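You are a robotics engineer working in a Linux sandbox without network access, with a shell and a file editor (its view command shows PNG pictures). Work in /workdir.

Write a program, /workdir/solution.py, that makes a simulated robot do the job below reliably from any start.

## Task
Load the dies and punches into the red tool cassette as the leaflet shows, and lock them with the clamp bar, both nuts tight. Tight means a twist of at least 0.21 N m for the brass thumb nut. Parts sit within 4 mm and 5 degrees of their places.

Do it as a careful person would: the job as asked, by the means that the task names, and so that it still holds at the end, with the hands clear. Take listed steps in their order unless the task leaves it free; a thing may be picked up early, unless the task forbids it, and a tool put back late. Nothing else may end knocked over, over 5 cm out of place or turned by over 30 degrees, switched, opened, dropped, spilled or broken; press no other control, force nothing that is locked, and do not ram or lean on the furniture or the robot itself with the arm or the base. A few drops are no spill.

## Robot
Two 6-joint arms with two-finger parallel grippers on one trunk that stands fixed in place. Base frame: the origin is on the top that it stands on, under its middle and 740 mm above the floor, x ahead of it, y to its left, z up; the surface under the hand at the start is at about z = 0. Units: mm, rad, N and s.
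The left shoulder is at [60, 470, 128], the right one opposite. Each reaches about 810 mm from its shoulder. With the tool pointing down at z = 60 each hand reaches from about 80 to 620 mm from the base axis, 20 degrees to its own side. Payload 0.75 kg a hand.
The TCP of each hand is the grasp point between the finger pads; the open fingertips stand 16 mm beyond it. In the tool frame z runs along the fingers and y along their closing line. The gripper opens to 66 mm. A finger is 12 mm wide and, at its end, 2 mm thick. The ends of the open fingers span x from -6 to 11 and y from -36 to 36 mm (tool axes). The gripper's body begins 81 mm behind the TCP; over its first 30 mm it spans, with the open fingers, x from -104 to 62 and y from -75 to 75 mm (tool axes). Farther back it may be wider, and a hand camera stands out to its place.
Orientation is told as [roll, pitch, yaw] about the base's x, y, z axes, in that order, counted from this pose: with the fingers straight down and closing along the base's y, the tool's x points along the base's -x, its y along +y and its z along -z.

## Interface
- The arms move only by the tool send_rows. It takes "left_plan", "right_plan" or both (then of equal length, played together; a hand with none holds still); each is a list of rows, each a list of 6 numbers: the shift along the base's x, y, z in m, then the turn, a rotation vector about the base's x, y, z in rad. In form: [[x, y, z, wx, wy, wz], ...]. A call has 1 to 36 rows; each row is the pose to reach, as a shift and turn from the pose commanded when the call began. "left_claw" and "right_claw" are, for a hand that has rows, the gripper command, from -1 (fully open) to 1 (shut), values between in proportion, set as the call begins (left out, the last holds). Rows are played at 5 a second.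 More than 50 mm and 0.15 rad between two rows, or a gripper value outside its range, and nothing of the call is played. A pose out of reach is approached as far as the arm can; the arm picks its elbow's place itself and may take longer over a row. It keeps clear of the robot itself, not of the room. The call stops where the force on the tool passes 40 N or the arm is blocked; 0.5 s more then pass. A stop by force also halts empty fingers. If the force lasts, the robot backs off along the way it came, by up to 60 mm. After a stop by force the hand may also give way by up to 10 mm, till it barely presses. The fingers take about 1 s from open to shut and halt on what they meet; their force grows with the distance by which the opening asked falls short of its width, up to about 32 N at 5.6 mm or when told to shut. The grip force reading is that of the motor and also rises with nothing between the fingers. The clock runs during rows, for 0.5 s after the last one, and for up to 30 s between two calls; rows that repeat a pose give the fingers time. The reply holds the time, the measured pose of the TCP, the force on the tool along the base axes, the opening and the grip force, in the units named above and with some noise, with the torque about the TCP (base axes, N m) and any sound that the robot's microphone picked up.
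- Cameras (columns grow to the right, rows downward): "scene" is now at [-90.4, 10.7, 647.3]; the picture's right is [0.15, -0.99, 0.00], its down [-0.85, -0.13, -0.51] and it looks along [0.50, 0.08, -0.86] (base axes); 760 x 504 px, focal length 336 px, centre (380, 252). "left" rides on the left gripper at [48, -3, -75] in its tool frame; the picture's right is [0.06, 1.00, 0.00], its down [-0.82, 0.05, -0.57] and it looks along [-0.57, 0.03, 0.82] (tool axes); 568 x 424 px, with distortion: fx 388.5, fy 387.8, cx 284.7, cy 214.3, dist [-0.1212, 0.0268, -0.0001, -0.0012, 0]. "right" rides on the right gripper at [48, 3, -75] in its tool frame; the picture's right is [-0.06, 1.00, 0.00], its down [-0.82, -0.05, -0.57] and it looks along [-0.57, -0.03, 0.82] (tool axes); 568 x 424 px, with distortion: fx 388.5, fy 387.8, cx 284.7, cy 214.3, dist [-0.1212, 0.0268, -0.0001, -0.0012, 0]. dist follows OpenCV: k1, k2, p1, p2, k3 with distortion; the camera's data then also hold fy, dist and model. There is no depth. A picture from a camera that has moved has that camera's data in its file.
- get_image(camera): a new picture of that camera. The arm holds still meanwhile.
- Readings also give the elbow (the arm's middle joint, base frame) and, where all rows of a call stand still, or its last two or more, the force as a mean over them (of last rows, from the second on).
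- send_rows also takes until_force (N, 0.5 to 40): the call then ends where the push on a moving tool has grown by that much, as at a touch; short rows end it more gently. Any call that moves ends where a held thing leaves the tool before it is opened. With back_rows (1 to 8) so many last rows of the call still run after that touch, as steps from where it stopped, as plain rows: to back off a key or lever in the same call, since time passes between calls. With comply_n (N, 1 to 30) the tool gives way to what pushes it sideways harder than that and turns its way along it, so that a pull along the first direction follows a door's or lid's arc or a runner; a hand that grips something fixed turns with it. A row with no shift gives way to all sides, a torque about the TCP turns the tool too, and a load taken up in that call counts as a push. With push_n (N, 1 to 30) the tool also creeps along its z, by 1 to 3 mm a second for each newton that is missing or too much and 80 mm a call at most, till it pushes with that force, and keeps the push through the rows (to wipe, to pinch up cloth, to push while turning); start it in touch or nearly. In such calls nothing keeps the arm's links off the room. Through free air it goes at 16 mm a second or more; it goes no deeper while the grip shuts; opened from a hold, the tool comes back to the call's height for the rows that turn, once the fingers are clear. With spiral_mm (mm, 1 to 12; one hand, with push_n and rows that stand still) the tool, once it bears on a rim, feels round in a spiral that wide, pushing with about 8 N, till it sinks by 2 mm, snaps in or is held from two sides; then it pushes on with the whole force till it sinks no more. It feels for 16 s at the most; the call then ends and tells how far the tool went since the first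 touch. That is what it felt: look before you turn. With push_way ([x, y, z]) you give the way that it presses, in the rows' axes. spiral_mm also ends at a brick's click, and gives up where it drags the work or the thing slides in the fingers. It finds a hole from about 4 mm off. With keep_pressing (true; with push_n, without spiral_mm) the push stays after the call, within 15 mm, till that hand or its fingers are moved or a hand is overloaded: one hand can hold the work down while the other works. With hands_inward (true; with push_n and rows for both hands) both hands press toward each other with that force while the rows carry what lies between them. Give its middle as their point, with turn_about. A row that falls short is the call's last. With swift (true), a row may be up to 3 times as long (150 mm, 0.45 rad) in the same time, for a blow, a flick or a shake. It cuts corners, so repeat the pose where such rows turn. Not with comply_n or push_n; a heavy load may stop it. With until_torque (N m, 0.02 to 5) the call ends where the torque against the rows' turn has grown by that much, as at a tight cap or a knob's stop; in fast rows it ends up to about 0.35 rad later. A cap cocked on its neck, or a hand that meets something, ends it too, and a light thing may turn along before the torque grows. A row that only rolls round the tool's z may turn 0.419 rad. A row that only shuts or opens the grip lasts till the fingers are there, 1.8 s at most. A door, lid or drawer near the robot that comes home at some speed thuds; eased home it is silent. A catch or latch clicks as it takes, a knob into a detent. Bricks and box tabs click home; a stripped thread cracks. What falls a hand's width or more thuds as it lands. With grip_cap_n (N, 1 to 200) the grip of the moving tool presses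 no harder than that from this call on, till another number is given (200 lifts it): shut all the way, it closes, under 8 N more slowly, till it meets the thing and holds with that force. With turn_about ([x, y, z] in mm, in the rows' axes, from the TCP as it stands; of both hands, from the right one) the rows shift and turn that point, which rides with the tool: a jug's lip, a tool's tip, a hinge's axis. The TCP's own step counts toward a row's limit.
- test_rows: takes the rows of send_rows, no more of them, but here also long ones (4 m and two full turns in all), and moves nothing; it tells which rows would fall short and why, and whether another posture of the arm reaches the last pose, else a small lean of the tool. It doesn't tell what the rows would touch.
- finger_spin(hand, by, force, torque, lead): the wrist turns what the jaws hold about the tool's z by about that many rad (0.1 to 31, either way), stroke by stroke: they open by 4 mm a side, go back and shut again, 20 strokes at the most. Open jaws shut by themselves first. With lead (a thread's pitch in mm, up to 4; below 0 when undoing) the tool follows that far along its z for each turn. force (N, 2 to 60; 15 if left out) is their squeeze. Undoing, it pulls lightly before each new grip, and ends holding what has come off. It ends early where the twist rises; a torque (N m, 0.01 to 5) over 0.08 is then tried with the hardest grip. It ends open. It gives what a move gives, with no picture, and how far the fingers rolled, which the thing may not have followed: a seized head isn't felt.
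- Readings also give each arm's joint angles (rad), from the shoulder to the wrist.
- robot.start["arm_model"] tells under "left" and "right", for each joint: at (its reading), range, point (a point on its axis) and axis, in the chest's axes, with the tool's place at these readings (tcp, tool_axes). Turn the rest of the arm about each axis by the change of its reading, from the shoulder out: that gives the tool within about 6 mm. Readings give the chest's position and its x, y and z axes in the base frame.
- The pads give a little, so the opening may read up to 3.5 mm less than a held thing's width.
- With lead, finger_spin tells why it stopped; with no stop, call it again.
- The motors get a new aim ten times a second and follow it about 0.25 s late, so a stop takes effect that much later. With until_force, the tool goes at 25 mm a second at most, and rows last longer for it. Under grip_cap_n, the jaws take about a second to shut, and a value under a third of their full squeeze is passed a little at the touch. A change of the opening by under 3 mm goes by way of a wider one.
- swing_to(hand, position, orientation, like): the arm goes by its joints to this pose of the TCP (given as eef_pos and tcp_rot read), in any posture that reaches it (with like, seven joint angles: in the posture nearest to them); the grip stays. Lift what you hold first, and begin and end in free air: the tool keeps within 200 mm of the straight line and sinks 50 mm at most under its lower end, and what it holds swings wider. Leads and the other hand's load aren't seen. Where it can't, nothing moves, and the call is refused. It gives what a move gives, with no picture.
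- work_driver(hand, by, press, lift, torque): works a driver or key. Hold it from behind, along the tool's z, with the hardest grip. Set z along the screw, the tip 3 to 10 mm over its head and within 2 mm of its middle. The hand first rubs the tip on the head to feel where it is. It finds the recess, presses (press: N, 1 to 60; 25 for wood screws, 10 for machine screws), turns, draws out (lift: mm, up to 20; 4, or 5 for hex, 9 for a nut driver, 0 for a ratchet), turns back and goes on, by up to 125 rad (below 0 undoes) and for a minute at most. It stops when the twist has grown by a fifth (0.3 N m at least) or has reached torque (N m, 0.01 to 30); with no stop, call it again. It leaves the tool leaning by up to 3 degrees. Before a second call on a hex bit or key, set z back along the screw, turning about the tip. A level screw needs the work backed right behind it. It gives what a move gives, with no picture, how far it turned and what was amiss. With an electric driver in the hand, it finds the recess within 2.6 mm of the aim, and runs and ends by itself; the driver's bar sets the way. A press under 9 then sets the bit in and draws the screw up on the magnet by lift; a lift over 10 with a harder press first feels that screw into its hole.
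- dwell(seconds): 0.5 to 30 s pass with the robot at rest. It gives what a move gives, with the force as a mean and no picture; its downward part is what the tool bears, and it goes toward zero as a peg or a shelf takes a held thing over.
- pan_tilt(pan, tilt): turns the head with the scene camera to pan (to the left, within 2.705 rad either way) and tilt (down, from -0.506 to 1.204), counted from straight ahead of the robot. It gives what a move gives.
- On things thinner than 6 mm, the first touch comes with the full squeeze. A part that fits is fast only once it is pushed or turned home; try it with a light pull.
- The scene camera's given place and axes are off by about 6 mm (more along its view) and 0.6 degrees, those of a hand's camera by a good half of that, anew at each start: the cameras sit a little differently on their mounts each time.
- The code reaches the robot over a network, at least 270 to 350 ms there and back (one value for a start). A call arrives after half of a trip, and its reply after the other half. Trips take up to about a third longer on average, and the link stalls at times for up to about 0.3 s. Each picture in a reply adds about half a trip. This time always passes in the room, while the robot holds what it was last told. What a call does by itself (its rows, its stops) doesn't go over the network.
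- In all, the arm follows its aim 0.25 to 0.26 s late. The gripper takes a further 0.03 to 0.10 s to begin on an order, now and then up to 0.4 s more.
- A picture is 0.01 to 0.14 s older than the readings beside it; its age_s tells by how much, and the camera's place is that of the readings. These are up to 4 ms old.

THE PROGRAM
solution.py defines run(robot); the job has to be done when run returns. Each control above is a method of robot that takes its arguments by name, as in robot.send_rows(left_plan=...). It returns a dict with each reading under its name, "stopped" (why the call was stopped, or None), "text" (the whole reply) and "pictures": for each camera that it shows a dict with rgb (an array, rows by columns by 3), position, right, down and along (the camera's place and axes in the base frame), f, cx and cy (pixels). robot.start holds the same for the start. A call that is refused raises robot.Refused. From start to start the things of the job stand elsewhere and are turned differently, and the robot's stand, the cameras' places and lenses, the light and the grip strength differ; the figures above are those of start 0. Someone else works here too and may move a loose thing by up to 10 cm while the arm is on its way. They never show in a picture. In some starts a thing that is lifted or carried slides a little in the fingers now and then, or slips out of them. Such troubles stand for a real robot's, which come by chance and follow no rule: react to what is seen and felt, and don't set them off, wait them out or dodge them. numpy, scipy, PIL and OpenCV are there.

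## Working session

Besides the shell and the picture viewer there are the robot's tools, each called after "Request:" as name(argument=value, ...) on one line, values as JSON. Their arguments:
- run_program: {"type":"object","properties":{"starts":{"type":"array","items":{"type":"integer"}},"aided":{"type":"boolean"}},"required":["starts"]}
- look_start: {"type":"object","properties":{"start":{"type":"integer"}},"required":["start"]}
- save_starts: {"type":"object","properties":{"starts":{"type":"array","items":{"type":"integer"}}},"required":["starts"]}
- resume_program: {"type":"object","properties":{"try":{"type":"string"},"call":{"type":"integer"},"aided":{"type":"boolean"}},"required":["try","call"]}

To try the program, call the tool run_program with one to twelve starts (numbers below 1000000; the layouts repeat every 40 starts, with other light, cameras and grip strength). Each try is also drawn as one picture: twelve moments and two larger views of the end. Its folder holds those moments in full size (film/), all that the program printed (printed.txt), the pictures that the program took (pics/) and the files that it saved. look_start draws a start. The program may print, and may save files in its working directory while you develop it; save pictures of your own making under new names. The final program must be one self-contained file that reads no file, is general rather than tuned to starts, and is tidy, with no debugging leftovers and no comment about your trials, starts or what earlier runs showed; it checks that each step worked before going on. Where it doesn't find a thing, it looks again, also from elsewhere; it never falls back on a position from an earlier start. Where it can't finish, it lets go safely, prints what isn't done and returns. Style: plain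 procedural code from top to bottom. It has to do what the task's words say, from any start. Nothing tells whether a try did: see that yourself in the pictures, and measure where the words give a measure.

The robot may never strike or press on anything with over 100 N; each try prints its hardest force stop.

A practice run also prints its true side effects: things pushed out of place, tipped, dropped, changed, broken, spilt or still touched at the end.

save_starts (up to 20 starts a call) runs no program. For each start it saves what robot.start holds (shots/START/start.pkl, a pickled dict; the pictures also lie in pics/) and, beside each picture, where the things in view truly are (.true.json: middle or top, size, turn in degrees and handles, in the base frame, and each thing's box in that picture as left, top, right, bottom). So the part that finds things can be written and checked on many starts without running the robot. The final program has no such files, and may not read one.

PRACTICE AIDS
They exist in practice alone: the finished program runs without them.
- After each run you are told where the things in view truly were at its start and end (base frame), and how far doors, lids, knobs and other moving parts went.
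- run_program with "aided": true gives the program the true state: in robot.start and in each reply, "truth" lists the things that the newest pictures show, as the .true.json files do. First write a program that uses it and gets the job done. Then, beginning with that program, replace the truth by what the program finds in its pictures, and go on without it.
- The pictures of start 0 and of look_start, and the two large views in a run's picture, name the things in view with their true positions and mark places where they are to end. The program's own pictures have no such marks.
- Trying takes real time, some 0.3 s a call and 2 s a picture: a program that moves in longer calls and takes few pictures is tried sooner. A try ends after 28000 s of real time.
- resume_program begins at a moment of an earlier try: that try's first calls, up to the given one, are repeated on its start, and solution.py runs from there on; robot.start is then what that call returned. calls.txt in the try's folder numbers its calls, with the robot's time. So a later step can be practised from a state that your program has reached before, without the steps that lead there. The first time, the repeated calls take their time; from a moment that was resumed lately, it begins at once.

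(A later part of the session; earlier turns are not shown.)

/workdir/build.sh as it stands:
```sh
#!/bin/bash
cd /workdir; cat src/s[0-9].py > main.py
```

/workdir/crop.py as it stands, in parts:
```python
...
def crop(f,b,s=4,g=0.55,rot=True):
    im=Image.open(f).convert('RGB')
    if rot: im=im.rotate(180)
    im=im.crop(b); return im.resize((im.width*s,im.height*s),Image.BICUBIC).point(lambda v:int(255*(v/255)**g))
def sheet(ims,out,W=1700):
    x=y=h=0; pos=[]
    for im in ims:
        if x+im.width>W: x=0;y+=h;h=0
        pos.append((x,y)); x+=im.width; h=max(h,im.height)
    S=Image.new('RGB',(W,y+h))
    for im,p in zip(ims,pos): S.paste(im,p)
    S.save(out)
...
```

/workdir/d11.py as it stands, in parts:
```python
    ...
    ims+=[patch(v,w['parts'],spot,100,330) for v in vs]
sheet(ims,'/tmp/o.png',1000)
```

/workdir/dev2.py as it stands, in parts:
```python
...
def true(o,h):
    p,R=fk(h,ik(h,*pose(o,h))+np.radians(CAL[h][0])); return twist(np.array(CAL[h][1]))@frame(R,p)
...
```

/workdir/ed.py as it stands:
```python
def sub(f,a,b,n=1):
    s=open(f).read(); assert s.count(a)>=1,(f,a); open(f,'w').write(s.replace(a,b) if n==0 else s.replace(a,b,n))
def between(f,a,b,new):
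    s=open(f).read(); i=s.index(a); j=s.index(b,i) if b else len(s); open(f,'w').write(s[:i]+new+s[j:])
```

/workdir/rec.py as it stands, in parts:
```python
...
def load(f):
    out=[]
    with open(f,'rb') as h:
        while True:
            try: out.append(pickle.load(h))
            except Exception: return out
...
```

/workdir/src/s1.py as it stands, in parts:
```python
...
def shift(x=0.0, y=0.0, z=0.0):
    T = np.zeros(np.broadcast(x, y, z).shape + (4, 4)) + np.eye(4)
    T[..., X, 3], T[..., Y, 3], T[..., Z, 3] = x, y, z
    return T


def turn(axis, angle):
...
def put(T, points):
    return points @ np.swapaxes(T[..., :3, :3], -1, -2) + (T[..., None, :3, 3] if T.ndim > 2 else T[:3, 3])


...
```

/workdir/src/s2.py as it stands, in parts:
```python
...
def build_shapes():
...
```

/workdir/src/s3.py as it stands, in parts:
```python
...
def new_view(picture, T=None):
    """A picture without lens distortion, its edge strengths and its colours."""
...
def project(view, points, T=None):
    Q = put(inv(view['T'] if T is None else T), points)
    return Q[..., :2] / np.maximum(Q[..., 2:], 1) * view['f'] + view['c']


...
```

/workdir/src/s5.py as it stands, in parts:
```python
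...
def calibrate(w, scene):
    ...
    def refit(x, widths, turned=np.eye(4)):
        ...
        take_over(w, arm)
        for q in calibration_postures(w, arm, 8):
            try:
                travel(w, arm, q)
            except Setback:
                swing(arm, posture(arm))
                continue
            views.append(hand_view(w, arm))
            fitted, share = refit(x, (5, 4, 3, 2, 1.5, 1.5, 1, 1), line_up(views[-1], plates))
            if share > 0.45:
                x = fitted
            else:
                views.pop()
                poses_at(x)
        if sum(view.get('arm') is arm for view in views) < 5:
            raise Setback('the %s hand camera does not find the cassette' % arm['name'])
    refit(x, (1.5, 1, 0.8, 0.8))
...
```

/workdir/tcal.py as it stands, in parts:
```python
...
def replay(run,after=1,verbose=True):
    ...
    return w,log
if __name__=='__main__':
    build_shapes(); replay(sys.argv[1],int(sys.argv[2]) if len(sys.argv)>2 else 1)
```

```bash
cd /workdir; cat > tcal2.py <<'E'
import sys,time,glob,io,contextlib
from tcal import *
from multiprocessing import Pool
def one(run):
    t=time.time()
    try:
        with contextlib.redirect_stdout(io.StringIO()) as o: w,log=replay(run,1,False)
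    except Exception as e: return run,repr(e)[:60],[],0
    return run,o.getvalue().strip(),log,time.time()-t
if __name__=='__main__':
    cv2.setNumThreads(1); build_shapes()
    runs=sorted({f.split('/')[1] for p in sys.argv[1:] for f in glob.glob('runs/%s*/pics'%p)})
    with Pool(2) as p:
        for run,msg,log,t in p.imap(one,runs): print(run,'rej %d'%sum(s<=.45 for s in log),' '.join('%2.0f'%(100*s) for s in log[1:]),'%.0fs'%t,msg,flush=True)
E
export OMP_NUM_THREADS=1 OPENBLAS_NUM_THREADS=1; time python tcal2.py 036 035 > /tmp/c0.txt; cat /tmp/c0.txt
```

```text
035_start164 rej 0 58 80 70 64 80 73 76 80 73 75 81 80 78 79 77 73 73 10s 
035_start165 rej 0 62 86 80 83 78 74 78 81 57 75 77 78 74 70 76 76 76 10s 
035_start166 rej 0 73 68 66 83 82 74 74 81 65 78 70 73 80 74 74 65 65 11s 
035_start167 rej 1 67 78 77 73 74 83 83 78 41 78 81 82 79 82 71 73 74 10s 
035_start168 rej 1 68 70 77 74 76 73 62 55 74 13 78 83 79 81 83 75 75 11s 
035_start169 rej 0 75 75 78 75 68 74 70 78 72 83 71 66 71 69 74 70 69 12s 
035_start170 rej 1 72 81 76 82 76 77 72 82 42 84 73 68 68 84 76 74 75 12s 
035_start171 rej 0 68 80 73 76 67 71 70 76 59 81 73 67 65 78 72 77 76 11s 
035_start172 rej 0 71 76 83 66 69 76 73 77 74 71 72 81 79 80 82 76 76 14s 
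035_start173 rej 0 66 59 78 82 76 81 71 79 69 83 78 70 68 78 77 77 75 13s 
035_start174 rej 0 68 78 76 73 65 67 55 69 63 75 74 73 67 66 69 64 63 13s 
035_start175 rej 0 77 73 76 81 82 82 84 85 77 85 71 71 66 80 78 75 75 13s 
036_start176 rej 0 71 80 81 75 76 80 82 77 66 74 76 77 69 80 68 68 66 10s 
036_start177 rej 1 57 80 82 80 81 71 73 72 40 82 78 70 67 78 82 71 71 14s 
036_start178 rej 0 72 62 78 83 80 80 76 81 77 79 86 76 78 77 69 77 77 10s 
036_start179 rej 0 66 83 84 83 78 77 76 79 49 58 77 71 79 78 71 77 77 12s 
036_start180 rej 1 62 82 81 83 78 78 68 75 40 80 83 74 75 79 69 71 72 11s 
036_start181 rej 0 64 69 72 81 85 77 72 83 62 69 80 81 82 70 78 64 64 10s 
036_start182 rej 0 68 80 62 75 76 71 66 76 72 81 80 78 77 81 74 78 78 11s 
036_start183 rej 1 65 85 79 79 79 79 79 82 71 77 79 81 76 76  8 71 71 9s 
036_start184 rej 3 74 76 80 81 71 74 68 65 42 22 42 82 74 76 81 72 72 10s 
036_start185 rej 0 57 64 81 77 75 78 66 76 55 80 80 81 82 72 79 70 70 9s 
036_start186 rej 5 61 82 84 80 79 70 72 80 30 36 35 39 21 70 65 72 8s the right hand camera does not find the cassette
036_start187 rej 0 68 78 73 80 71 71 66 71 71 79 82 80 74 76 68 72 72 9s 
real	2m14.414s
user	4m15.228s
sys	0m3.333s
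```

```bash
cd /workdir; python - <<'E'
from ed import *
sub('src/s5.py',"refit(x, (5, 4, 3, 2, 1.5, 1.5, 1, 1), line_up","refit(x, (9, 8, 7, 6, 5, 4, 3, 3, 2, 1.5, 1, 1), line_up")
E
./build.sh; export OMP_NUM_THREADS=1 OPENBLAS_NUM_THREADS=1; time python tcal2.py 036 035 > /tmp/c1.txt; cat /tmp/c1.txt
```

```text
035_start164 rej 0 60 80 70 64 80 73 76 80 74 75 80 80 78 79 77 73 73 13s 
035_start165 rej 0 73 86 80 83 78 74 78 81 76 79 78 78 74 70 76 76 76 15s 
035_start166 rej 0 73 68 66 83 82 74 74 81 65 78 72 73 80 74 75 65 65 12s 
035_start167 rej 0 67 78 77 73 74 83 83 78 75 78 82 80 79 82 70 73 73 13s 
035_start168 rej 1 68 70 77 74 76 73 63 56 74 13 78 83 79 81 83 75 75 15s 
035_start169 rej 0 76 75 77 75 69 74 70 78 57 83 71 66 71 69 73 69 69 14s 
035_start170 rej 0 73 81 76 82 76 77 72 82 71 84 75 68 69 84 77 75 76 14s 
035_start171 rej 0 67 80 73 76 67 71 70 76 73 81 72 67 65 78 72 77 76 14s 
035_start172 rej 0 68 76 83 66 69 75 73 77 74 71 72 81 79 80 82 76 76 13s 
035_start173 rej 0 79 83 83 82 76 81 71 79 69 83 78 70 69 78 77 77 75 16s 
035_start174 rej 0 68 78 76 73 65 67 55 69 63 75 74 73 67 67 69 63 63 13s 
035_start175 rej 0 77 73 76 81 82 82 84 85 77 85 71 70 66 80 77 75 75 13s 
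036_start176 rej 0 71 80 82 75 76 80 82 77 66 74 76 77 69 80 68 68 66 13s 
036_start177 rej 0 71 85 82 80 81 71 73 72 72 82 80 70 68 76 82 71 72 12s 
036_start178 rej 0 76 78 77 83 80 79 77 81 77 79 86 76 79 77 69 77 77 13s 
036_start179 rej 0 75 83 83 83 79 77 76 79 63 81 78 72 79 78 71 77 77 13s 
036_start180 rej 1 62 82 81 83 78 78 68 75 44 80 83 74 75 79 69 71 72 19s 
036_start181 rej 0 69 69 72 81 85 77 73 83 61 77 80 81 82 69 78 64 64 13s 
036_start182 rej 0 68 80 63 75 75 71 66 77 72 81 80 78 77 81 74 78 78 13s 
036_start183 rej 1 65 85 79 79 79 79 79 82 71 77 79 81 76 76  9 71 71 13s 
036_start184 rej 1 74 76 80 81 71 74 68 65 72 68 14 82 74 77 83 75 75 14s 
036_start185 rej 0 72 66 81 77 75 78 66 76 69 80 80 81 82 72 79 70 70 13s 
036_start186 rej 1 60 82 84 80 79 69 72 80 29 72 77 77 67 72 66 71 72 12s 
036_start187 rej 0 68 78 73 80 71 70 66 71 71 79 83 80 74 76 68 72 72 12s 
real	2m44.769s
user	5m17.186s
sys	0m3.568s
```

```bash
cd /workdir; cat runs/036_start180/printed.txt; grep -n "swing_to" runs/036_start180/calls.txt | head -8; ls runs/036_start180/pics/*.png | xargs -n1 basename | sort -n | tr '\n' ' ' | sed 's/.png//g' | cut -c1-1500
```

```text
Setback: stopped in row 1 (left hand): the held thing left the tool; the commanded pose is now the measured one
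All parts are in the cassette and both nuts are tight.
2:2 3.8 s swing_to
4:4 7.4 s swing_to
313:313 844.2 s swing_to
445:445 1150.0 s swing_to
454:454 1168.4 s swing_to
463:463 1186.9 s swing_to
472:472 1205.3 s swing_to
481:481 1223.6 s swing_to
000_left 000_right 000_scene 007_scene 010_left 013_left 016_left 020_left 028_left 031_left 036_left 039_left 043_right 046_right 048_right 051_right 058_right 060_right 063_right 067_right 069_scene 071_right 074_right 076_right 080_right 083_right 085_right 089_right 093_right 095_right 098_right 102_left 106_left 108_left 112_left 114_left 118_left 120_left 122_left 125_left 127_left 131_left 134_left 139_left 149_left 158_left 161_scene 164_right 174_right 183_right 186_scene 189_right 198_right 215_right 218_scene 221_right 231_right 239_right 241_scene 244_right 253_right 262_right 264_scene 267_right 276_right 293_right 295_scene 299_left 307_left 317_left 319_scene 322_left 330_left 345_left 347_scene 350_left 363_scene 366_left 368_left 370_left 372_left 375_scene 378_left 387_left 402_left 405_scene 408_left 416_left 429_left 432_scene 435_left 437_left 439_scene 442_right 450_right 463_right 465_scene 468_left 477_left 486_left 489_scene 492_left 501_left 510_left 520_left 529_left 540_left 549_left 559_left 579_left 588_left 591_scene 594_right 602_right 611_right 613_scene 616_right 625_right 634_right 643_right 653_right 663_right 672_right 681_right 702_right 711_right 713_scene 716_left 719_left 722_scene 
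```

View /workdir/runs/036_start180/film.png

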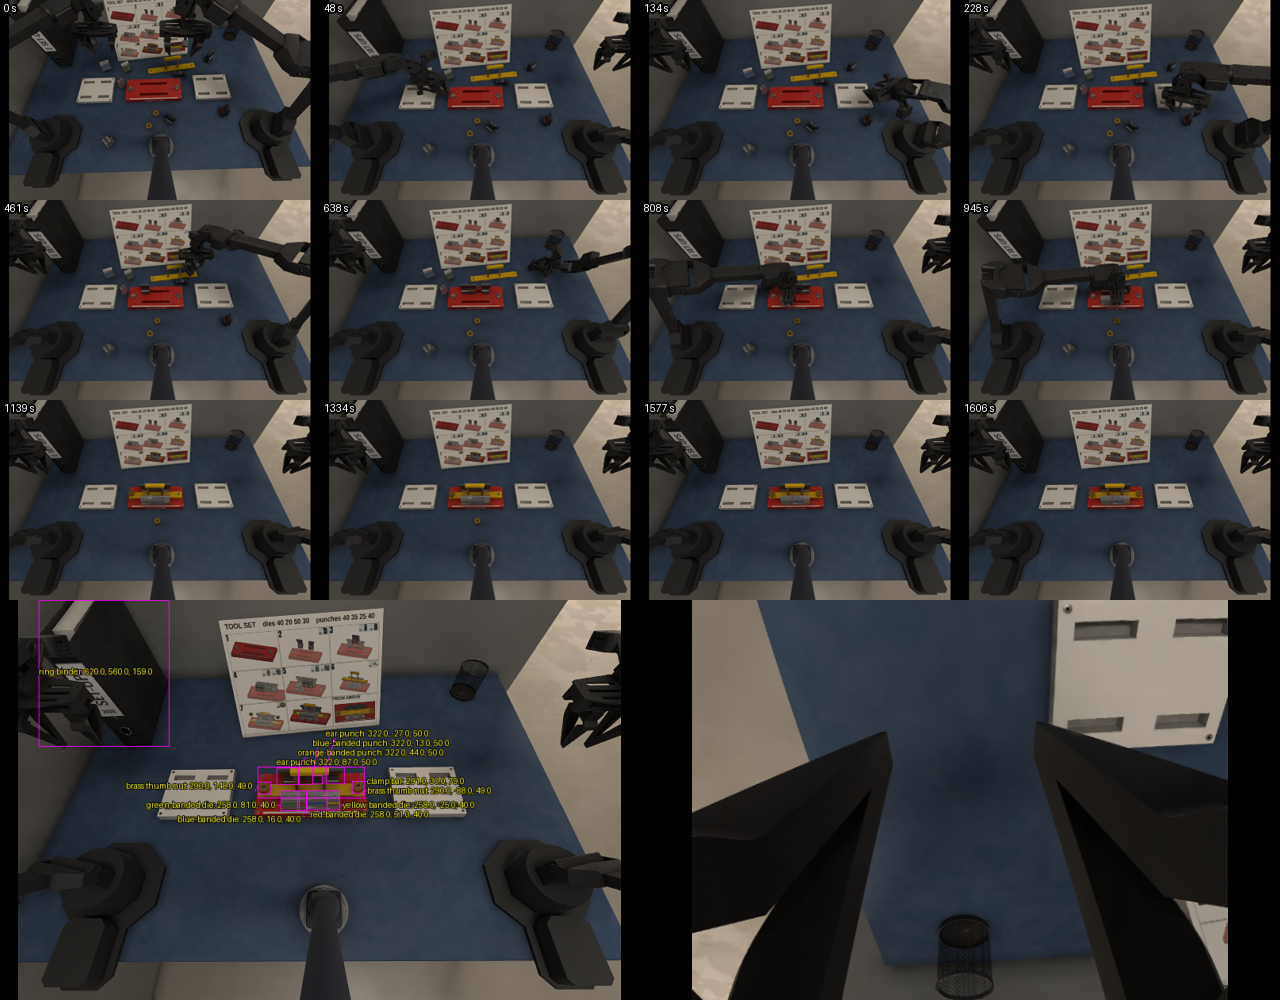

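```bash
cd /workdir; cat > /tmp/leaf.py <<'E'
import sys; sys.path.insert(0,'/workdir')
from dv import *
import glob,json,os
best={}
for d in sorted(glob.glob('runs/0[23]*_start*')):
    s=int(d.split('start')[1]); fs=sorted(glob.glob(d+'/pics/*_scene.png'),key=lambda f:int(os.path.basename(f).split('_')[0]))
    if len(fs)>5: best[s%40]=fs[-1]
print(len(best),sorted(set(range(40))-set(best)))
ims=[]
for s in sorted(best):
    f=best[s]; p=json.load(open(f[:-4]+'.json')); p['rgb']=np.array(Image.open(f).convert('RGB')); v=new_view(p)
    L=None
    for j in glob.glob('shots/%d/pics/*.true.json'%s):
        t=json.load(open(j)); t=t if isinstance(t,list) else next(x for x in t.values() if isinstance(x,list))
        L=next((x for x in t if x['name']=='leaflet'),L)
    if L is None: print('no leaflet truth',s); c=[600,0,133]; yaw=-90
    else: c=L['centre']; yaw=L['yaw']
    T=shift(*c)@turn(Z,np.radians(yaw)); u,z=np.meshgrid(np.linspace(-190,190,320),np.linspace(165,95,50))
    uv=project(v,put(T,np.stack([u,0.25*z,z],-1).reshape(-1,3))).reshape(50,320,2).astype(np.float32)
    im=cv2.remap(v['image'],uv,None,cv2.INTER_CUBIC); im=(255*(im/im.max())**.8).astype(np.uint8); cv2.putText(im,str(s),(0,12),0,.45,(0,255,0)); ims.append(Image.fromarray(im))
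sheet(ims,'/tmp/o.png',1300)
E
python /tmp/leaf.py
```

```text
39 [39]
no leaflet truth 5
no leaflet truth 8
```

View /tmp/o.png

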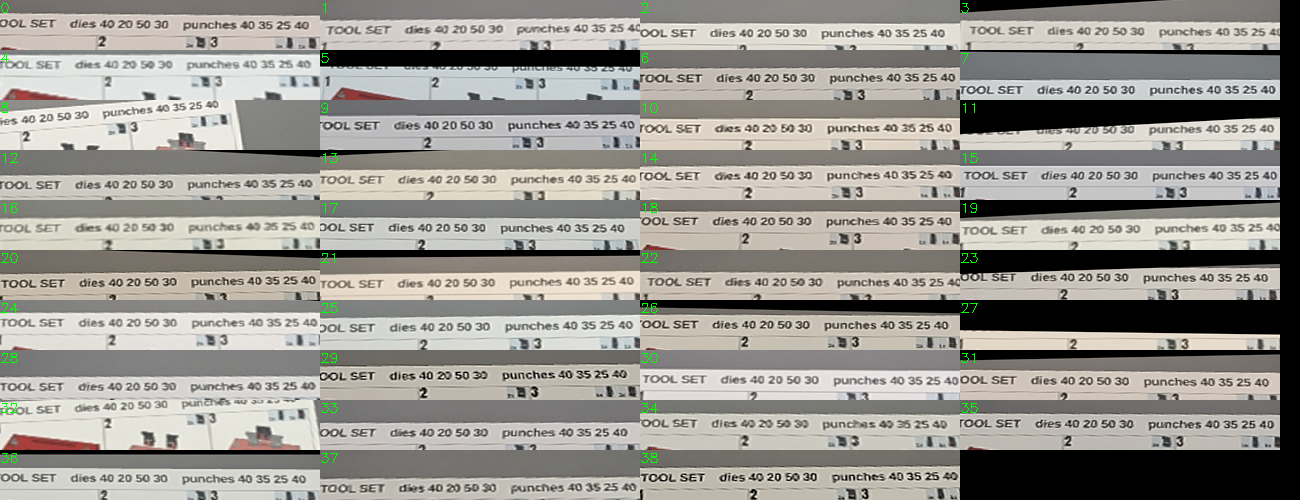

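```bash
cd /workdir; ./build.sh; cp main.py solution.py; diff old/fallback_036.py solution.py; cat > chk.py <<'E'
"""dev: pasted end positions are checked by eye; this lists setbacks per run folder"""
import sys,glob
for f in sorted(glob.glob('runs/%s_*/printed.txt'%sys.argv[1])): print(f.split('/')[1],open(f).read().strip().replace('\n',' | ')[:400])
E
```

```text
1174c1174
<             fitted, share = refit(x, (5, 4, 3, 2, 1.5, 1.5, 1, 1), line_up(views[-1], plates))
---
>             fitted, share = refit(x, (9, 8, 7, 6, 5, 4, 3, 3, 2, 1.5, 1, 1), line_up(views[-1], plates))
```

Request:
run_program(starts=[188,189,190,191,192,193,194,195,196,197,198,199])

```text
start 188: the program ran to its end; ended at 1427 s after 603 calls; force stops 0; side effects: none; picture: runs/037_start188/film.png
truly, at the start (base frame, mm): green-banded die middle [438.0, 213.0, 30.0], turned -107.0 degrees; red-banded die middle [508.0, 381.0, 30.0], turned -172.0 degrees; blue-banded die middle [134.0, 119.0, 30.0], turned -32.0 degrees; yellow-banded die middle [37.0, 297.0, 30.0], turned 10.0 degrees; ear punch middle [413.0, -173.0, 40.0], turned 100.0 degrees; orange-banded punch middle [170.0, -306.0, 40.0], turned -40.0 degrees; blue-banded punch middle [472.0, -258.0, 40.0], turned 75.0 degrees; ear punch middle [479.0, -317.0, 40.0], turned 16.0 degrees; clamp bar middle [430.0, 13.0, 47.0], turned -86.0 degrees; brass thumb nut middle [203.0, 263.0, 9.0], turned -114.0 degrees; brass thumb nut middle [60.0, -143.0, 9.0], turned 113.0 degrees; leaflet middle [628.0, 86.0, 133.0], turned -78.0 degrees
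truly, at the end (base frame, mm): green-banded die middle [258.0, 81.0, 40.0], turned -90.0 degrees; red-banded die middle [258.0, 51.0, 40.0], turned -90.0 degrees; blue-banded die middle [258.0, 16.0, 40.0], turned 90.0 degrees; yellow-banded die middle [258.0, -26.0, 40.0], turned -90.0 degrees; ear punch middle [322.0, 87.0, 50.0], turned 90.0 degrees; orange-banded punch middle [322.0, 44.0, 50.0], turned 90.0 degrees; blue-banded punch middle [322.0, 12.0, 50.0], turned 90.0 degrees; ear punch middle [322.0, -27.0, 50.0], turned -90.0 degrees; clamp bar middle [291.0, 29.0, 79.0], turned -90.0 degrees; brass thumb nut middle [290.0, 148.0, 49.0], turned -109.0 degrees; brass thumb nut middle [290.0, -88.0, 49.0], turned 180.0 degrees; ring binder middle [620.0, 560.0, 159.0], turned -88.0 degrees
All parts are in the cassette and both nuts are tight.

start 189: the program ran to its end; ended at 2001 s after 860 calls; force stops 1, the hardest at 40 N; side effects: none; picture: runs/037_start189/film.png
truly, at the start (base frame, mm): green-banded die middle [181.0, 371.0, 30.0], turned 14.0 degrees; red-banded die middle [462.0, 291.0, 30.0], turned -40.0 degrees; blue-banded die middle [67.0, 187.0, 30.0], turned -139.0 degrees; yellow-banded die middle [562.0, 298.0, 30.0], turned 118.0 degrees; ear punch middle [286.0, -246.0, 40.0], turned -111.0 degrees; orange-banded punch middle [445.0, -311.0, 40.0], turned -82.0 degrees; blue-banded punch middle [432.0, -129.0, 40.0], turned 21.0 degrees; ear punch middle [177.0, -294.0, 40.0], turned 106.0 degrees; clamp bar middle [438.0, 109.0, 47.0], turned 100.0 degrees; brass thumb nut middle [143.0, 139.0, 9.0], turned 27.0 degrees; brass thumb nut middle [142.0, -107.0, 9.0], turned 140.0 degrees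; leaflet middle [624.0, -97.0, 133.0], turned -88.0 degrees; ring binder middle [620.0, 460.0, 159.0], turned -88.0 degrees
truly, at the end (base frame, mm): green-banded die middle [258.0, -19.0, 40.0], turned 90.0 degrees; red-banded die middle [258.0, -49.0, 40.0], turned -90.0 degrees; blue-banded die middle [258.0, -84.0, 40.0], turned -90.0 degrees; yellow-banded die middle [258.0, -125.0, 40.0], turned 90.0 degrees; ear punch middle [322.0, -13.0, 50.0], turned 90.0 degrees; orange-banded punch middle [322.0, -57.0, 50.0], turned -90.0 degrees; blue-banded punch middle [322.0, -88.0, 50.0], turned 90.0 degrees; ear punch middle [322.0, -127.0, 50.0], turned -90.0 degrees; clamp bar middle [289.0, -70.0, 79.0], turned 90.0 degrees; brass thumb nut middle [290.0, 48.0, 49.0], turned 98.0 degrees; brass thumb nut middle [290.0, -188.0, 49.0], turned -155.0 degrees; ring binder middle [620.0, 460.0, 159.0], turned -88.0 degrees
Setback: stopped in row 4 (left hand): the force on the tool passed its limit at 40 N (the readings are from after the stop); the commanded pose is now the measured one
Setback: the yellow die is not where it was
Setback: the nut does not go in
All parts are in the cassette and both nuts are tight.

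start 190: the program ran to its end; ended at 1498 s after 632 calls; force stops 0; side effects: none; picture: runs/037_start190/film.png
truly, at the start (base frame, mm): green-banded die middle [410.0, 237.0, 30.0], turned 51.0 degrees; red-banded die middle [357.0, 383.0, 30.0], turned -122.0 degrees; blue-banded die middle [293.0, 431.0, 17.0], turned 165.0 degrees; yellow-banded die middle [110.0, 299.0, 30.0], turned 81.0 degrees; ear punch middle [399.0, -217.0, 40.0], turned 175.0 degrees; orange-banded punch middle [75.0, -81.0, 40.0], turned -171.0 degrees; blue-banded punch middle [108.0, -317.0, 40.0], turned 153.0 degrees; ear punch middle [438.0, -341.0, 40.0], turned 15.0 degrees; clamp bar middle [372.0, -18.0, 47.0], turned -82.0 degrees; brass thumb nut middle [141.0, 142.0, 9.0], turned 168.0 degrees; brass thumb nut middle [126.0, -177.0, 9.0], turned -129.0 degrees; leaflet middle [555.0, 5.0, 133.0], turned -89.0 degrees
truly, at the end (base frame, mm): green-banded die middle [208.0, 31.0, 40.0], turned -90.0 degrees; red-banded die middle [208.0, 1.0, 40.0], turned -90.0 degrees; blue-banded die middle [208.0, -34.0, 40.0], turned 90.0 degrees; yellow-banded die middle [208.0, -75.0, 40.0], turned -90.0 degrees; ear punch middle [272.0, 37.0, 50.0], turned 90.0 degrees; orange-banded punch middle [272.0, -7.0, 50.0], turned 90.0 degrees; blue-banded punch middle [272.0, -38.0, 50.0], turned 90.0 degrees; ear punch middle [272.0, -77.0, 50.0], turned -90.0 degrees; clamp bar middle [241.0, -19.0, 79.0], turned -90.0 degrees; brass thumb nut middle [240.0, 98.0, 49.0], turned 176.0 degrees; brass thumb nut middle [240.0, -138.0, 49.0], turned -123.0 degrees; ring binder middle [570.0, 510.0, 159.0], turned -88.0 degrees
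All parts are in the cassette and both nuts are tight.

start 191: the program ran to its end; ended at 1606 s after 688 calls; force stops 0; side effects: none; picture: runs/037_start191/film.png
truly, at the start (base frame, mm): green-banded die middle [425.0, 231.0, 30.0], turned 104.0 degrees; red-banded die middle [246.0, 197.0, 30.0], turned -130.0 degrees; blue-banded die middle [41.0, 219.0, 30.0], turned 24.0 degrees; yellow-banded die middle [173.0, 59.0, 30.0], turned -45.0 degrees; ear punch middle [92.0, -315.0, 40.0], turned -168.0 degrees; orange-banded punch middle [430.0, -203.0, 40.0], turned 18.0 degrees; blue-banded punch middle [169.0, -214.0, 40.0], turned 102.0 degrees; ear punch middle [98.0, -138.0, 40.0], turned -106.0 degrees; clamp bar middle [404.0, 37.0, 47.0], turned -91.0 degrees; brass thumb nut middle [492.0, 320.0, 9.0], turned 87.0 degrees; brass thumb nut middle [180.0, -13.0, 9.0], turned -76.0 degrees; leaflet middle [601.0, -63.0, 133.0], turned -93.0 degrees
truly, at the end (base frame, mm): green-banded die middle [258.0, 81.0, 40.0], turned 90.0 degrees; red-banded die middle [258.0, 51.0, 40.0], turned -90.0 degrees; blue-banded die middle [258.0, 16.0, 40.0], turned 90.0 degrees; yellow-banded die middle [258.0, -24.0, 40.0], turned -90.0 degrees; ear punch middle [322.0, -27.0, 50.0], turned -90.0 degrees; orange-banded punch middle [322.0, 44.0, 50.0], turned 90.0 degrees; blue-banded punch middle [322.0, 14.0, 50.0], turned 90.0 degrees; ear punch middle [322.0, 87.0, 50.0], turned 90.0 degrees; clamp bar middle [291.0, 29.0, 79.0], turned -90.0 degrees; brass thumb nut middle [290.0, 148.0, 49.0], turned 130.0 degrees; brass thumb nut middle [290.0, -88.0, 49.0], turned 12.0 degrees; ring binder middle [620.0, 560.0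, 159.0], turned -88.0 degrees
Setback: the blue die is not where it was
All parts are in the cassette and both nuts are tight.

start 192: the program ran to its end; ended at 1782 s after 757 calls; force stops 0; side effects: none; picture: runs/037_start192/film.png
truly, at the start (base frame, mm): green-banded die middle [465.0, 47.0, 30.0], turned -91.0 degrees; red-banded die middle [82.0, 162.0, 30.0], turned 88.0 degrees; blue-banded die middle [350.0, 372.0, 17.0], turned -1.0 degrees; yellow-banded die middle [191.0, 76.0, 30.0], turned -109.0 degrees; ear punch middle [343.0, -535.0, 40.0], turned -159.0 degrees; orange-banded punch middle [133.0, -242.0, 40.0], turned -78.0 degrees; blue-banded punch middle [439.0, -266.0, 40.0], turned -35.0 degrees; ear punch middle [155.0, -90.0, 40.0], turned -82.0 degrees; clamp bar middle [395.0, -89.0, 47.0], turned -89.0 degrees; brass thumb nut middle [396.0, 95.0, 9.0], turned 49.0 degrees; brass thumb nut middle [174.0, -298.0, 9.0], turned -177.0 degrees; leaflet middle [602.0, -58.0, 133.0], turned -90.0 degrees
truly, at the end (base frame, mm): green-banded die middle [258.0, -19.0, 40.0], turned -90.0 degrees; red-banded die middle [258.0, -49.0, 40.0], turned 90.0 degrees; blue-banded die middle [258.0, -84.0, 40.0], turned 90.0 degrees; yellow-banded die middle [258.0, -125.0, 40.0], turned 90.0 degrees; ear punch middle [322.0, -127.0, 50.0], turned -90.0 degrees; orange-banded punch middle [322.0, -57.0, 50.0], turned -90.0 degrees; blue-banded punch middle [322.0, -88.0, 50.0], turned -90.0 degrees; ear punch middle [322.0, -13.0, 50.0], turned 90.0 degrees; clamp bar middle [291.0, -69.0, 79.0], turned -90.0 degrees; brass thumb nut middle [290.0, 48.0, 49.0], turned 116.0 degrees; brass thumb nut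 middle [290.0, -188.0, 49.0], turned -112.0 degrees; ring binder middle [620.0, 460.0, 159.0], turned -88.0 degrees
Setback: stopped in row 7 (left hand): the held thing left the tool; the commanded pose is now the measured one
Setback: stopped in row 9 (right hand): the held thing left the tool; the commanded pose is now the measured one
Setback: the yellow die is not where it was
All parts are in the cassette and both nuts are tight.

start 193: the program ran to its end; ended at 1730 s after 728 calls; force stops 0; side effects: none; picture: runs/037_start193/film.png
truly, at the start (base frame, mm): green-banded die middle [416.0, 116.0, 30.0], turned 66.0 degrees; red-banded die middle [217.0, 266.0, 10.0], turned 74.0 degrees; blue-banded die middle [380.0, 236.0, 17.0], turned 18.0 degrees; yellow-banded die middle [128.0, 255.0, 30.0], turned 5.0 degrees; ear punch middle [196.0, -367.0, 40.0], turned -88.0 degrees; orange-banded punch middle [136.0, -91.0, 40.0], turned 45.0 degrees; blue-banded punch middle [63.0, -146.0, 40.0], turned -143.0 degrees; ear punch middle [318.0, -89.0, 40.0], turned -159.0 degrees; clamp bar middle [460.0, -89.0, 47.0], turned 94.0 degrees; brass thumb nut middle [208.0, 492.0, 9.0], turned 113.0 degrees; brass thumb nut middle [112.0, 119.0, 9.0], turned -129.0 degrees; leaflet middle [621.0, 100.0, 133.0], turned -95.0 degrees
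truly, at the end (base frame, mm): green-banded die middle [258.0, 131.0, 40.0], turned 90.0 degrees; red-banded die middle [258.0, 101.0, 40.0], turned -90.0 degrees; blue-banded die middle [258.0, 65.0, 40.0], turned 90.0 degrees; yellow-banded die middle [258.0, 25.0, 40.0], turned -90.0 degrees; ear punch middle [322.0, 23.0, 50.0], turned -90.0 degrees; orange-banded punch middle [322.0, 93.0, 50.0], turned 90.0 degrees; blue-banded punch middle [322.0, 62.0, 50.0], turned -90.0 degrees; ear punch middle [322.0, 136.0, 50.0], turned 90.0 degrees; clamp bar middle [291.0, 81.0, 79.0], turned 90.0 degrees; brass thumb nut middle [290.0, 198.0, 49.0], turned 111.0 degrees; brass thumb nut middle [290.0, -38.0, 49.0], turned 144.0 degrees; ring binder middle [620.0, 610.0, 159.0], turned -88.0 degrees
Setback: the nut is not where it was
All parts are in the cassette and both nuts are tight.

start 194: the program ran to its end; ended at 1478 s after 635 calls; force stops 0; side effects: none; picture: runs/037_start194/film.png
truly, at the start (base frame, mm): green-banded die middle [507.0, 320.0, 30.0], turned 149.0 degrees; red-banded die middle [203.0, 195.0, 30.0], turned -172.0 degrees; blue-banded die middle [168.0, 27.0, 30.0], turned -84.0 degrees; yellow-banded die middle [189.0, 476.0, 17.0], turned 13.0 degrees; ear punch middle [294.0, -437.0, 40.0], turned 139.0 degrees; orange-banded punch middle [90.0, -113.0, 40.0], turned 66.0 degrees; blue-banded punch middle [458.0, -337.0, 40.0], turned 30.0 degrees; ear punch middle [450.0, -231.0, 40.0], turned 84.0 degrees; clamp bar middle [424.0, -15.0, 47.0], turned -83.0 degrees; brass thumb nut middle [443.0, 300.0, 9.0], turned -99.0 degrees; brass thumb nut middle [93.0, -216.0, 9.0], turned 160.0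 degrees; leaflet middle [620.0, -59.0, 133.0], turned -82.0 degrees
truly, at the end (base frame, mm): green-banded die middle [258.0, 81.0, 40.0], turned 90.0 degrees; red-banded die middle [258.0, 51.0, 40.0], turned 90.0 degrees; blue-banded die middle [258.0, 16.0, 40.0], turned -90.0 degrees; yellow-banded die middle [258.0, -24.0, 40.0], turned 90.0 degrees; ear punch middle [322.0, -27.0, 50.0], turned -90.0 degrees; orange-banded punch middle [322.0, 43.0, 50.0], turned 90.0 degrees; blue-banded punch middle [322.0, 12.0, 50.0], turned 90.0 degrees; ear punch middle [322.0, 87.0, 50.0], turned 90.0 degrees; clamp bar middle [290.0, 31.0, 79.0], turned -90.0 degrees; brass thumb nut middle [290.0, 148.0, 49.0], turned -37.0 degrees; brass thumb nut middle [290.0, -88.0, 49.0], turned -140.0 degrees; ring binder middle [620.0, 560.0, 159.0], turned -88.0 degrees
All parts are in the cassette and both nuts are tight.

start 195: the program ran to its end; ended at 1571 s after 658 calls; force stops 0; side effects: none; picture: runs/037_start195/film.png
truly, at the start (base frame, mm): green-banded die middle [436.0, 282.0, 30.0], turned -152.0 degrees; red-banded die middle [160.0, 304.0, 30.0], turned 92.0 degrees; blue-banded die middle [327.0, 544.0, 30.0], turned -50.0 degrees; yellow-banded die middle [375.0, 189.0, 30.0], turned -150.0 degrees; ear punch middle [350.0, -379.0, 14.0], turned -7.0 degrees; orange-banded punch middle [470.0, -270.0, 40.0], turned 166.0 degrees; blue-banded punch middle [498.0, -193.0, 40.0], turned 83.0 degrees; ear punch middle [416.0, 28.0, 40.0], turned -165.0 degrees; clamp bar middle [151.0, 15.0, 47.0], turned -68.0 degrees; brass thumb nut middle [424.0, 410.0, 9.0], turned -97.0 degrees; brass thumb nut middle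 [159.0, -252.0, 9.0], turned -95.0 degrees; leaflet middle [611.0, 146.0, 133.0], turned -81.0 degrees
truly, at the end (base frame, mm): green-banded die middle [258.0, 131.0, 40.0], turned -90.0 degrees; red-banded die middle [258.0, 101.0, 40.0], turned 90.0 degrees; blue-banded die middle [258.0, 66.0, 40.0], turned -90.0 degrees; yellow-banded die middle [258.0, 26.0, 40.0], turned 90.0 degrees; ear punch middle [322.0, 23.0, 50.0], turned -90.0 degrees; orange-banded punch middle [322.0, 93.0, 50.0], turned -90.0 degrees; blue-banded punch middle [322.0, 62.0, 50.0], turned 90.0 degrees; ear punch middle [322.0, 137.0, 50.0], turned 90.0 degrees; clamp bar middle [290.0, 80.0, 79.0], turned -90.0 degrees; brass thumb nut middle [290.0, 198.0, 49.0], turned -37.0 degrees; brass thumb nut middle [290.0, -38.0, 49.0], turned -78.0 degrees; ring binder middle [620.0, 610.0, 159.0], turned -88.0 degrees
Setback: the fingers do not hold the nut
All parts are in the cassette and both nuts are tight.

start 196: the program ran to its end; ended at 1823 s after 734 calls; force stops 0; side effects: none; picture: runs/037_start196/film.png
truly, at the start (base frame, mm): green-banded die middle [76.0, 87.0, 30.0], turned 106.0 degrees; red-banded die middle [438.0, 153.0, 30.0], turned -108.0 degrees; blue-banded die middle [132.0, 332.0, 30.0], turned -109.0 degrees; yellow-banded die middle [234.0, 361.0, 30.0], turned -131.0 degrees; ear punch middle [176.0, -318.0, 40.0], turned 15.0 degrees; orange-banded punch middle [469.0, -421.0, 40.0], turned 157.0 degrees; blue-banded punch middle [276.0, -253.0, 40.0], turned 30.0 degrees; ear punch middle [448.0, -295.0, 14.0], turned -84.0 degrees; clamp bar middle [408.0, -50.0, 47.0], turned 84.0 degrees; brass thumb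 nut middle [115.0, -21.0, 9.0], turned 161.0 degrees; brass thumb nut middle [178.0, -11.0, 9.0], turned 104.0 degrees; leaflet middle [588.0, -140.0, 133.0], turned -90.0 degrees
truly, at the end (base frame, mm): green-banded die middle [258.0, -19.0, 40.0], turned 90.0 degrees; red-banded die middle [258.0, -49.0, 40.0], turned 90.0 degrees; blue-banded die middle [258.0, -84.0, 40.0], turned 90.0 degrees; yellow-banded die middle [258.0, -126.0, 40.0], turned -90.0 degrees; ear punch middle [322.0, -127.0, 50.0], turned -90.0 degrees; orange-banded punch middle [322.0, -57.0, 50.0], turned 90.0 degrees; blue-banded punch middle [322.0, -88.0, 50.0], turned 90.0 degrees; ear punch middle [322.0, -13.0, 50.0], turned 90.0 degrees; clamp bar middle [290.0, -69.0, 79.0], turned 90.0 degrees; brass thumb nut middle [290.0, -188.0, 49.0], turned 178.0 degrees; brass thumb nut middle [290.0, 48.0, 49.0], turned -177.0 degrees; ring binder middle [620.0, 460.0, 159.0], turned -88.0 degrees
Setback: the ear punch has slipped out
Setback: the green die is not where it was
All parts are in the cassette and both nuts are tight.

start 197: the program ran to its end; ended at 1578 s after 678 calls; force stops 0; side effects: none; picture: runs/037_start197/film.png
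truly, at the start (base frame, mm): green-banded die middle [204.0, 357.0, 30.0], turned -173.0 degrees; red-banded die middle [424.0, 402.0, 30.0], turned 120.0 degrees; blue-banded die middle [201.0, 132.0, 30.0], turned -173.0 degrees; yellow-banded die middle [442.0, 221.0, 30.0], turned 116.0 degrees; ear punch middle [151.0, -52.0, 40.0], turned -15.0 degrees; orange-banded punch middle [407.0, -319.0, 40.0], turned 146.0 degrees; blue-banded punch middle [153.0, -265.0, 40.0], turned -64.0 degrees; ear punch middle [412.0, -504.0, 14.0], turned -156.0 degrees; clamp bar middle [430.0, -3.0, 47.0], turned 71.0 degrees; brass thumb nut middle [159.0, 12.0, 9.0], turned -108.0 degrees; brass thumb nut middle [455.0, -201.0, 9.0], turned 140.0 degrees; leaflet middle [634.0, -31.0, 133.0], turned -97.0 degrees
truly, at the end (base frame, mm): green-banded die middle [258.0, -19.0, 40.0], turned -90.0 degrees; red-banded die middle [258.0, -49.0, 40.0], turned -90.0 degrees; blue-banded die middle [258.0, -84.0, 40.0], turned -90.0 degrees; yellow-banded die middle [258.0, -126.0, 40.0], turned 90.0 degrees; ear punch middle [322.0, -13.0, 50.0], turned 90.0 degrees; orange-banded punch middle [322.0, -56.0, 50.0], turned 90.0 degrees; blue-banded punch middle [322.0, -87.0, 50.0], turned -90.0 degrees; ear punch middle [322.0, -127.0, 50.0], turned -90.0 degrees; clamp bar middle [291.0, -71.0, 79.0], turned 90.0 degrees; brass thumb nut middle [290.0, 48.0, 49.0], turned -79.0 degrees; brass thumb nut middle [290.0, -188.0, 49.0], turned 146.0 degrees; ring binder middle [620.0, 460.0, 159.0], turned -88.0 degrees
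Setback: stopped in row 7 (left hand): the held thing left the tool; the commanded pose is now the measured one
All parts are in the cassette and both nuts are tight.

start 198: the program ran to its end; ended at 1717 s after 703 calls; force stops 0; side effects: none; picture: runs/037_start198/film.png
truly, at the start (base frame, mm): green-banded die middle [351.0, 166.0, 30.0], turned 90.0 degrees; red-banded die middle [257.0, 490.0, 30.0], turned 2.0 degrees; blue-banded die middle [111.0, 217.0, 30.0], turned 96.0 degrees; yellow-banded die middle [348.0, 489.0, 17.0], turned -31.0 degrees; ear punch middle [406.0, -234.0, 40.0], turned -79.0 degrees; orange-banded punch middle [397.0, -348.0, 40.0], turned -119.0 degrees; blue-banded punch middle [154.0, -259.0, 40.0], turned -179.0 degrees; ear punch middle [115.0, -151.0, 40.0], turned 38.0 degrees; clamp bar middle [377.0, -3.0, 47.0], turned 72.0 degrees; brass thumb nut middle [-52.0, 186.0, 9.0], turned 142.0 degrees; brass thumb nut middle [118.0, -22.0, 9.0], turned 15.0 degrees; leaflet middle [591.0, -32.0, 133.0], turned -80.0 degrees; pen pot middle [640.0, -470.0, 49.0], turned -90.0 degrees
truly, at the end (base frame, mm): green-banded die middle [208.0, 81.0, 40.0], turned -90.0 degrees; red-banded die middle [208.0, 51.0, 40.0], turned -90.0 degrees; blue-banded die middle [208.0, 16.0, 40.0], turned 90.0 degrees; yellow-banded die middle [208.0, -25.0, 40.0], turned -90.0 degrees; ear punch middle [272.0, -27.0, 50.0], turned -90.0 degrees; orange-banded punch middle [272.0, 44.0, 50.0], turned 90.0 degrees; blue-banded punch middle [272.0, 13.0, 50.0], turned 90.0 degrees; ear punch middle [272.0, 87.0, 50.0], turned 90.0 degrees; clamp bar middle [240.0, 31.0, 79.0], turned 90.0 degrees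; brass thumb nut middle [240.0, 148.0, 49.0], turned 142.0 degrees; brass thumb nut middle [240.0, -88.0, 49.0], turned 87.0 degrees; ring binder middle [570.0, 560.0, 159.0], turned -88.0 degrees
Setback: stopped in row 1 (left hand): the held thing left the tool; the commanded pose is now the measured one
All parts are in the cassette and both nuts are tight.

start 199: the program ran to its end; ended at 1514 s after 640 calls; force stops 0; side effects: none; picture: runs/037_start199/film.png
truly, at the start (base frame, mm): green-banded die middle [91.0, 47.0, 30.0], turned -101.0 degrees; red-banded die middle [550.0, 253.0, 30.0], turned 52.0 degrees; blue-banded die middle [156.0, -29.0, 30.0], turned -104.0 degrees; yellow-banded die middle [432.0, 248.0, 30.0], turned -18.0 degrees; ear punch middle [550.0, -305.0, 40.0], turned 3.0 degrees; orange-banded punch middle [400.0, -272.0, 40.0], turned 30.0 degrees; blue-banded punch middle [14.0, -180.0, 40.0], turned -82.0 degrees; ear punch middle [88.0, -112.0, 40.0], turned -9.0 degrees; clamp bar middle [428.0, 57.0, 47.0], turned -99.0 degrees; brass thumb nut middle [149.0, 119.0, 9.0], turned 162.0 degrees; brass thumb nut middle [434.0, -161.0, 9.0], turned -76.0 degrees; leaflet middle [638.0, -18.0, 133.0], turned -87.0 degrees
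truly, at the end (base frame, mm): green-banded die middle [258.0, 81.0, 40.0], turned -90.0 degrees; red-banded die middle [258.0, 51.0, 40.0], turned -90.0 degrees; blue-banded die middle [258.0, 16.0, 40.0], turned -90.0 degrees; yellow-banded die middle [258.0, -26.0, 40.0], turned 90.0 degrees; ear punch middle [322.0, -27.0, 50.0], turned -90.0 degrees; orange-banded punch middle [322.0, 43.0, 50.0], turned -90.0 degrees; blue-banded punch middle [322.0, 14.0, 50.0], turned -90.0 degrees; ear punch middle [322.0, 87.0, 50.0], turned 90.0 degrees; clamp bar middle [291.0, 29.0, 79.0], turned -90.0 degrees; brass thumb nut middle [290.0, 148.0, 49.0], turned -123.0 degrees; brass thumb nut middle [290.0, -88.0, 49.0], turned -6.0 degrees; ring binder middle [620.0, 560.0, 159.0], turned -88.0 degrees
All parts are in the cassette and both nuts are tight.
```

```bash
cd /workdir; cp main.py old/fallback_037.py; for s in 189 195; do echo == $s; grep "swing_to" runs/037_start$s/calls.txt | awk '{printf "%s(%s) ",$1,$2}'; echo; ls runs/037_start$s/pics/*.png | xargs -n1 basename | sort -n | tr '\n' ' ' | sed 's/.png//g; s/_left/L/g; s/_right/R/g; s/_scene/S/g'; echo; done
```

```text
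== 189
2(4.2) 4(7.9) 278(762.8) 332(898.1) 536(1303.1) 615(1512.5) 625(1532.4) 634(1551.0) 644(1571.3) 653(1590.1) 665(1612.6) 676(1634.1) 685(1656.8) 693(1671.8) 706(1691.0) 748(1779.5) 757(1798.2) 769(1820.7) 780(1841.9) 790(1861.8) 799(1880.5) 808(1899.1) 817(1921.9) 826(1937.3) 839(1955.6) 
000L 000R 000S 007S 010L 013L 016L 019L 022L 025L 027L 032L 036R 039R 042R 045R 047R 054R 056R 060R 063S 065L 068L 072L 076L 078L 082L 085L 087L 090L 093L 096L 098L 102R 104R 107R 110R 113R 115R 119R 122R 124R 127R 131R 141R 151R 153S 156R 166R 175R 178S 181R 189R 207R 210S 213R 223R 241R 243S 246L 255L 265L 267S 270L 278L 293L 295S 299L 307L 322L 330L 333S 336R 338R 340S 344R 354R 368R 370S 373L 378S 381L 383L 385L 387L 392R 394R 396S 399L 408L 420L 426L 432L 444L 446S 448R 450R 452S 455L 463L 473L 480L 486L 492L 503L 510L 514L 526L 528S 531L 542L 547L 552L 557L 563L 569L 574L 579L 587L 595L 597S 599R 602R 604S 606R 608R 612R 620R 634R 636S 639L 648L 657L 659S 662L 672L 681L 691L 701L 713L 724L 733L 755L 770L 772S 775R 783R 792R 794S 797R 806R 818R 829R 839R 849R 858R 867R 889R 902R 904S 907R 910R 912S 
== 195
2(4.1) 4(8.1) 381(978.3) 423(1088.8) 433(1109.1) 442(1128.0) 451(1147.0) 463(1170.2) 472(1189.3) 483(1210.9) 495(1238.0) 503(1254.1) 513(1268.5) 550(1342.4) 559(1361.7) 568(1380.8) 579(1403.0) 588(1422.7) 597(1442.2) 608(1463.8) 617(1487.4) 625(1504.3) 636(1521.2) 
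000L 000R 000S 007S 010L 013L 016L 019L 021L 028L 031L 034L 038R 041R 043R 050R 052R 055R 057R 063R 067S 069R 072R 074R 078R 081R 083R 086R 088R 091R 093R 096R 099R 103L 105L 108L 111L 114L 116L 120L 124L 126L 128L 133L 143L 153L 155S 158R 168R 176R 179S 182R 190R 200R 202S 205R 213R 232R 235S 238R 248R 265R 267S 270L 280L 290L 292S 295L 303L 318L 320S 323L 331L 346L 348S 351L 360L 365L 380L 382S 385L 387L 389S 392L 400L 413L 416S 419L 430S 433L 435L 437L 439L 441S 444L 452L 461L 463S 466L 476L 485L 495L 507L 516L 528L 540L 559L 569L 571S 574R 582R 591R 593S 596R 605R 614R 625R 635R 644R 655R 665R 684R 698R 700S 703L 705L 707S 
```

View /workdir/runs/037_start189/film.png

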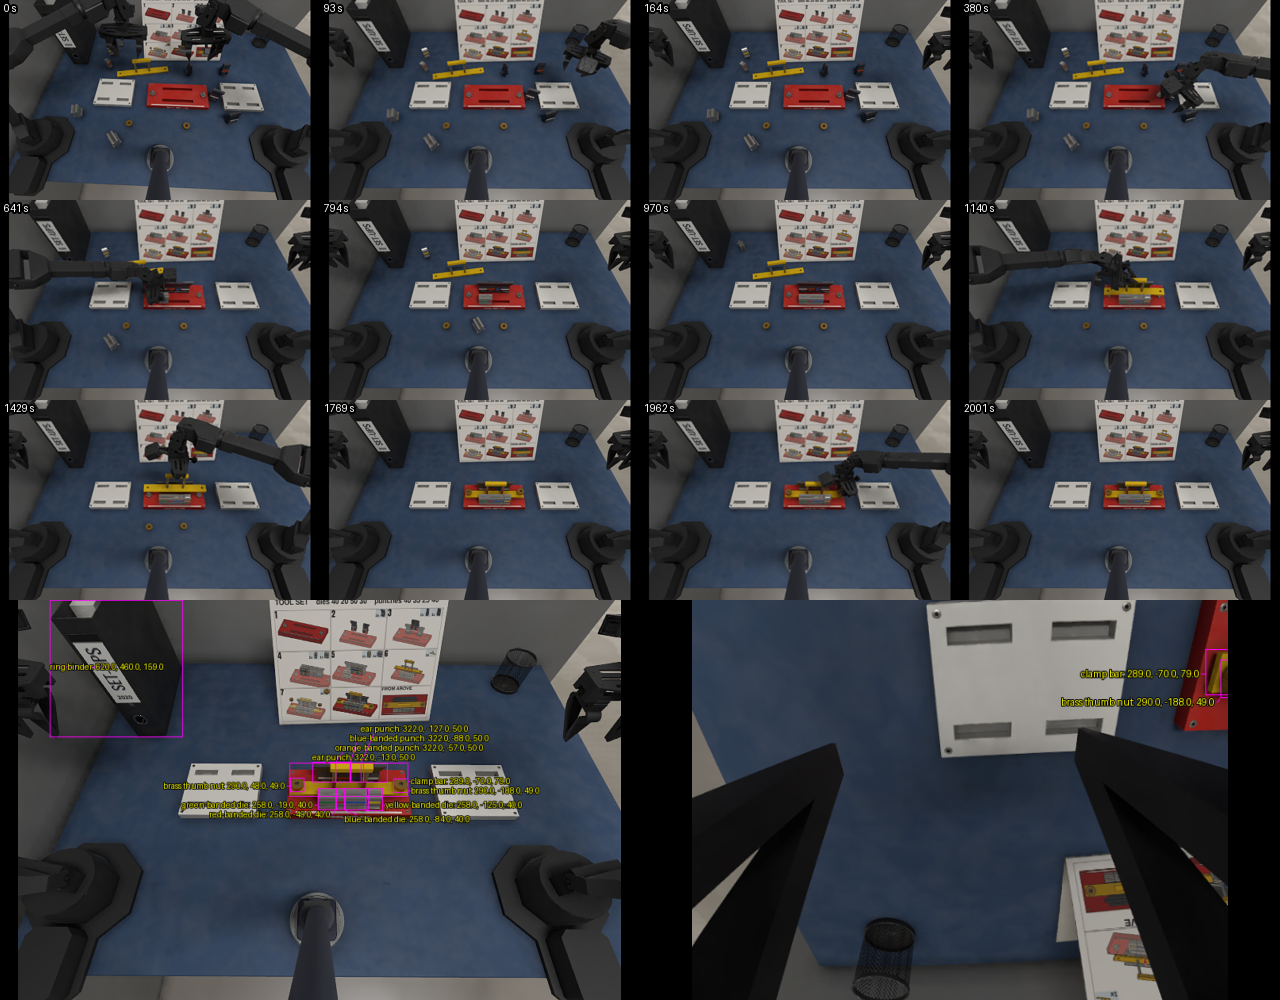

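```bash
cd /workdir; python - <<'E'
from PIL import Image,ImageDraw
from crop import sheet
import glob,numpy as np
ims=[]
for n in (463,473,486,503,514,526,528,542,557,579,599,602):
    f=glob.glob('runs/037_start189/pics/%03d_*.png'%n)[0]; im=Image.open(f).convert('RGB')
    if 'scene' in f: im=im.crop((300,150,580,360))
    im=Image.fromarray((255*(np.array(im.resize((426,318)))/255)**.7).astype('uint8')); ImageDraw.Draw(im).text((4,4),str(n),fill=(0,255,0)); ims.append(im)
sheet(ims,'/tmp/o.png',1290)
E
```

```text
(no output)
```

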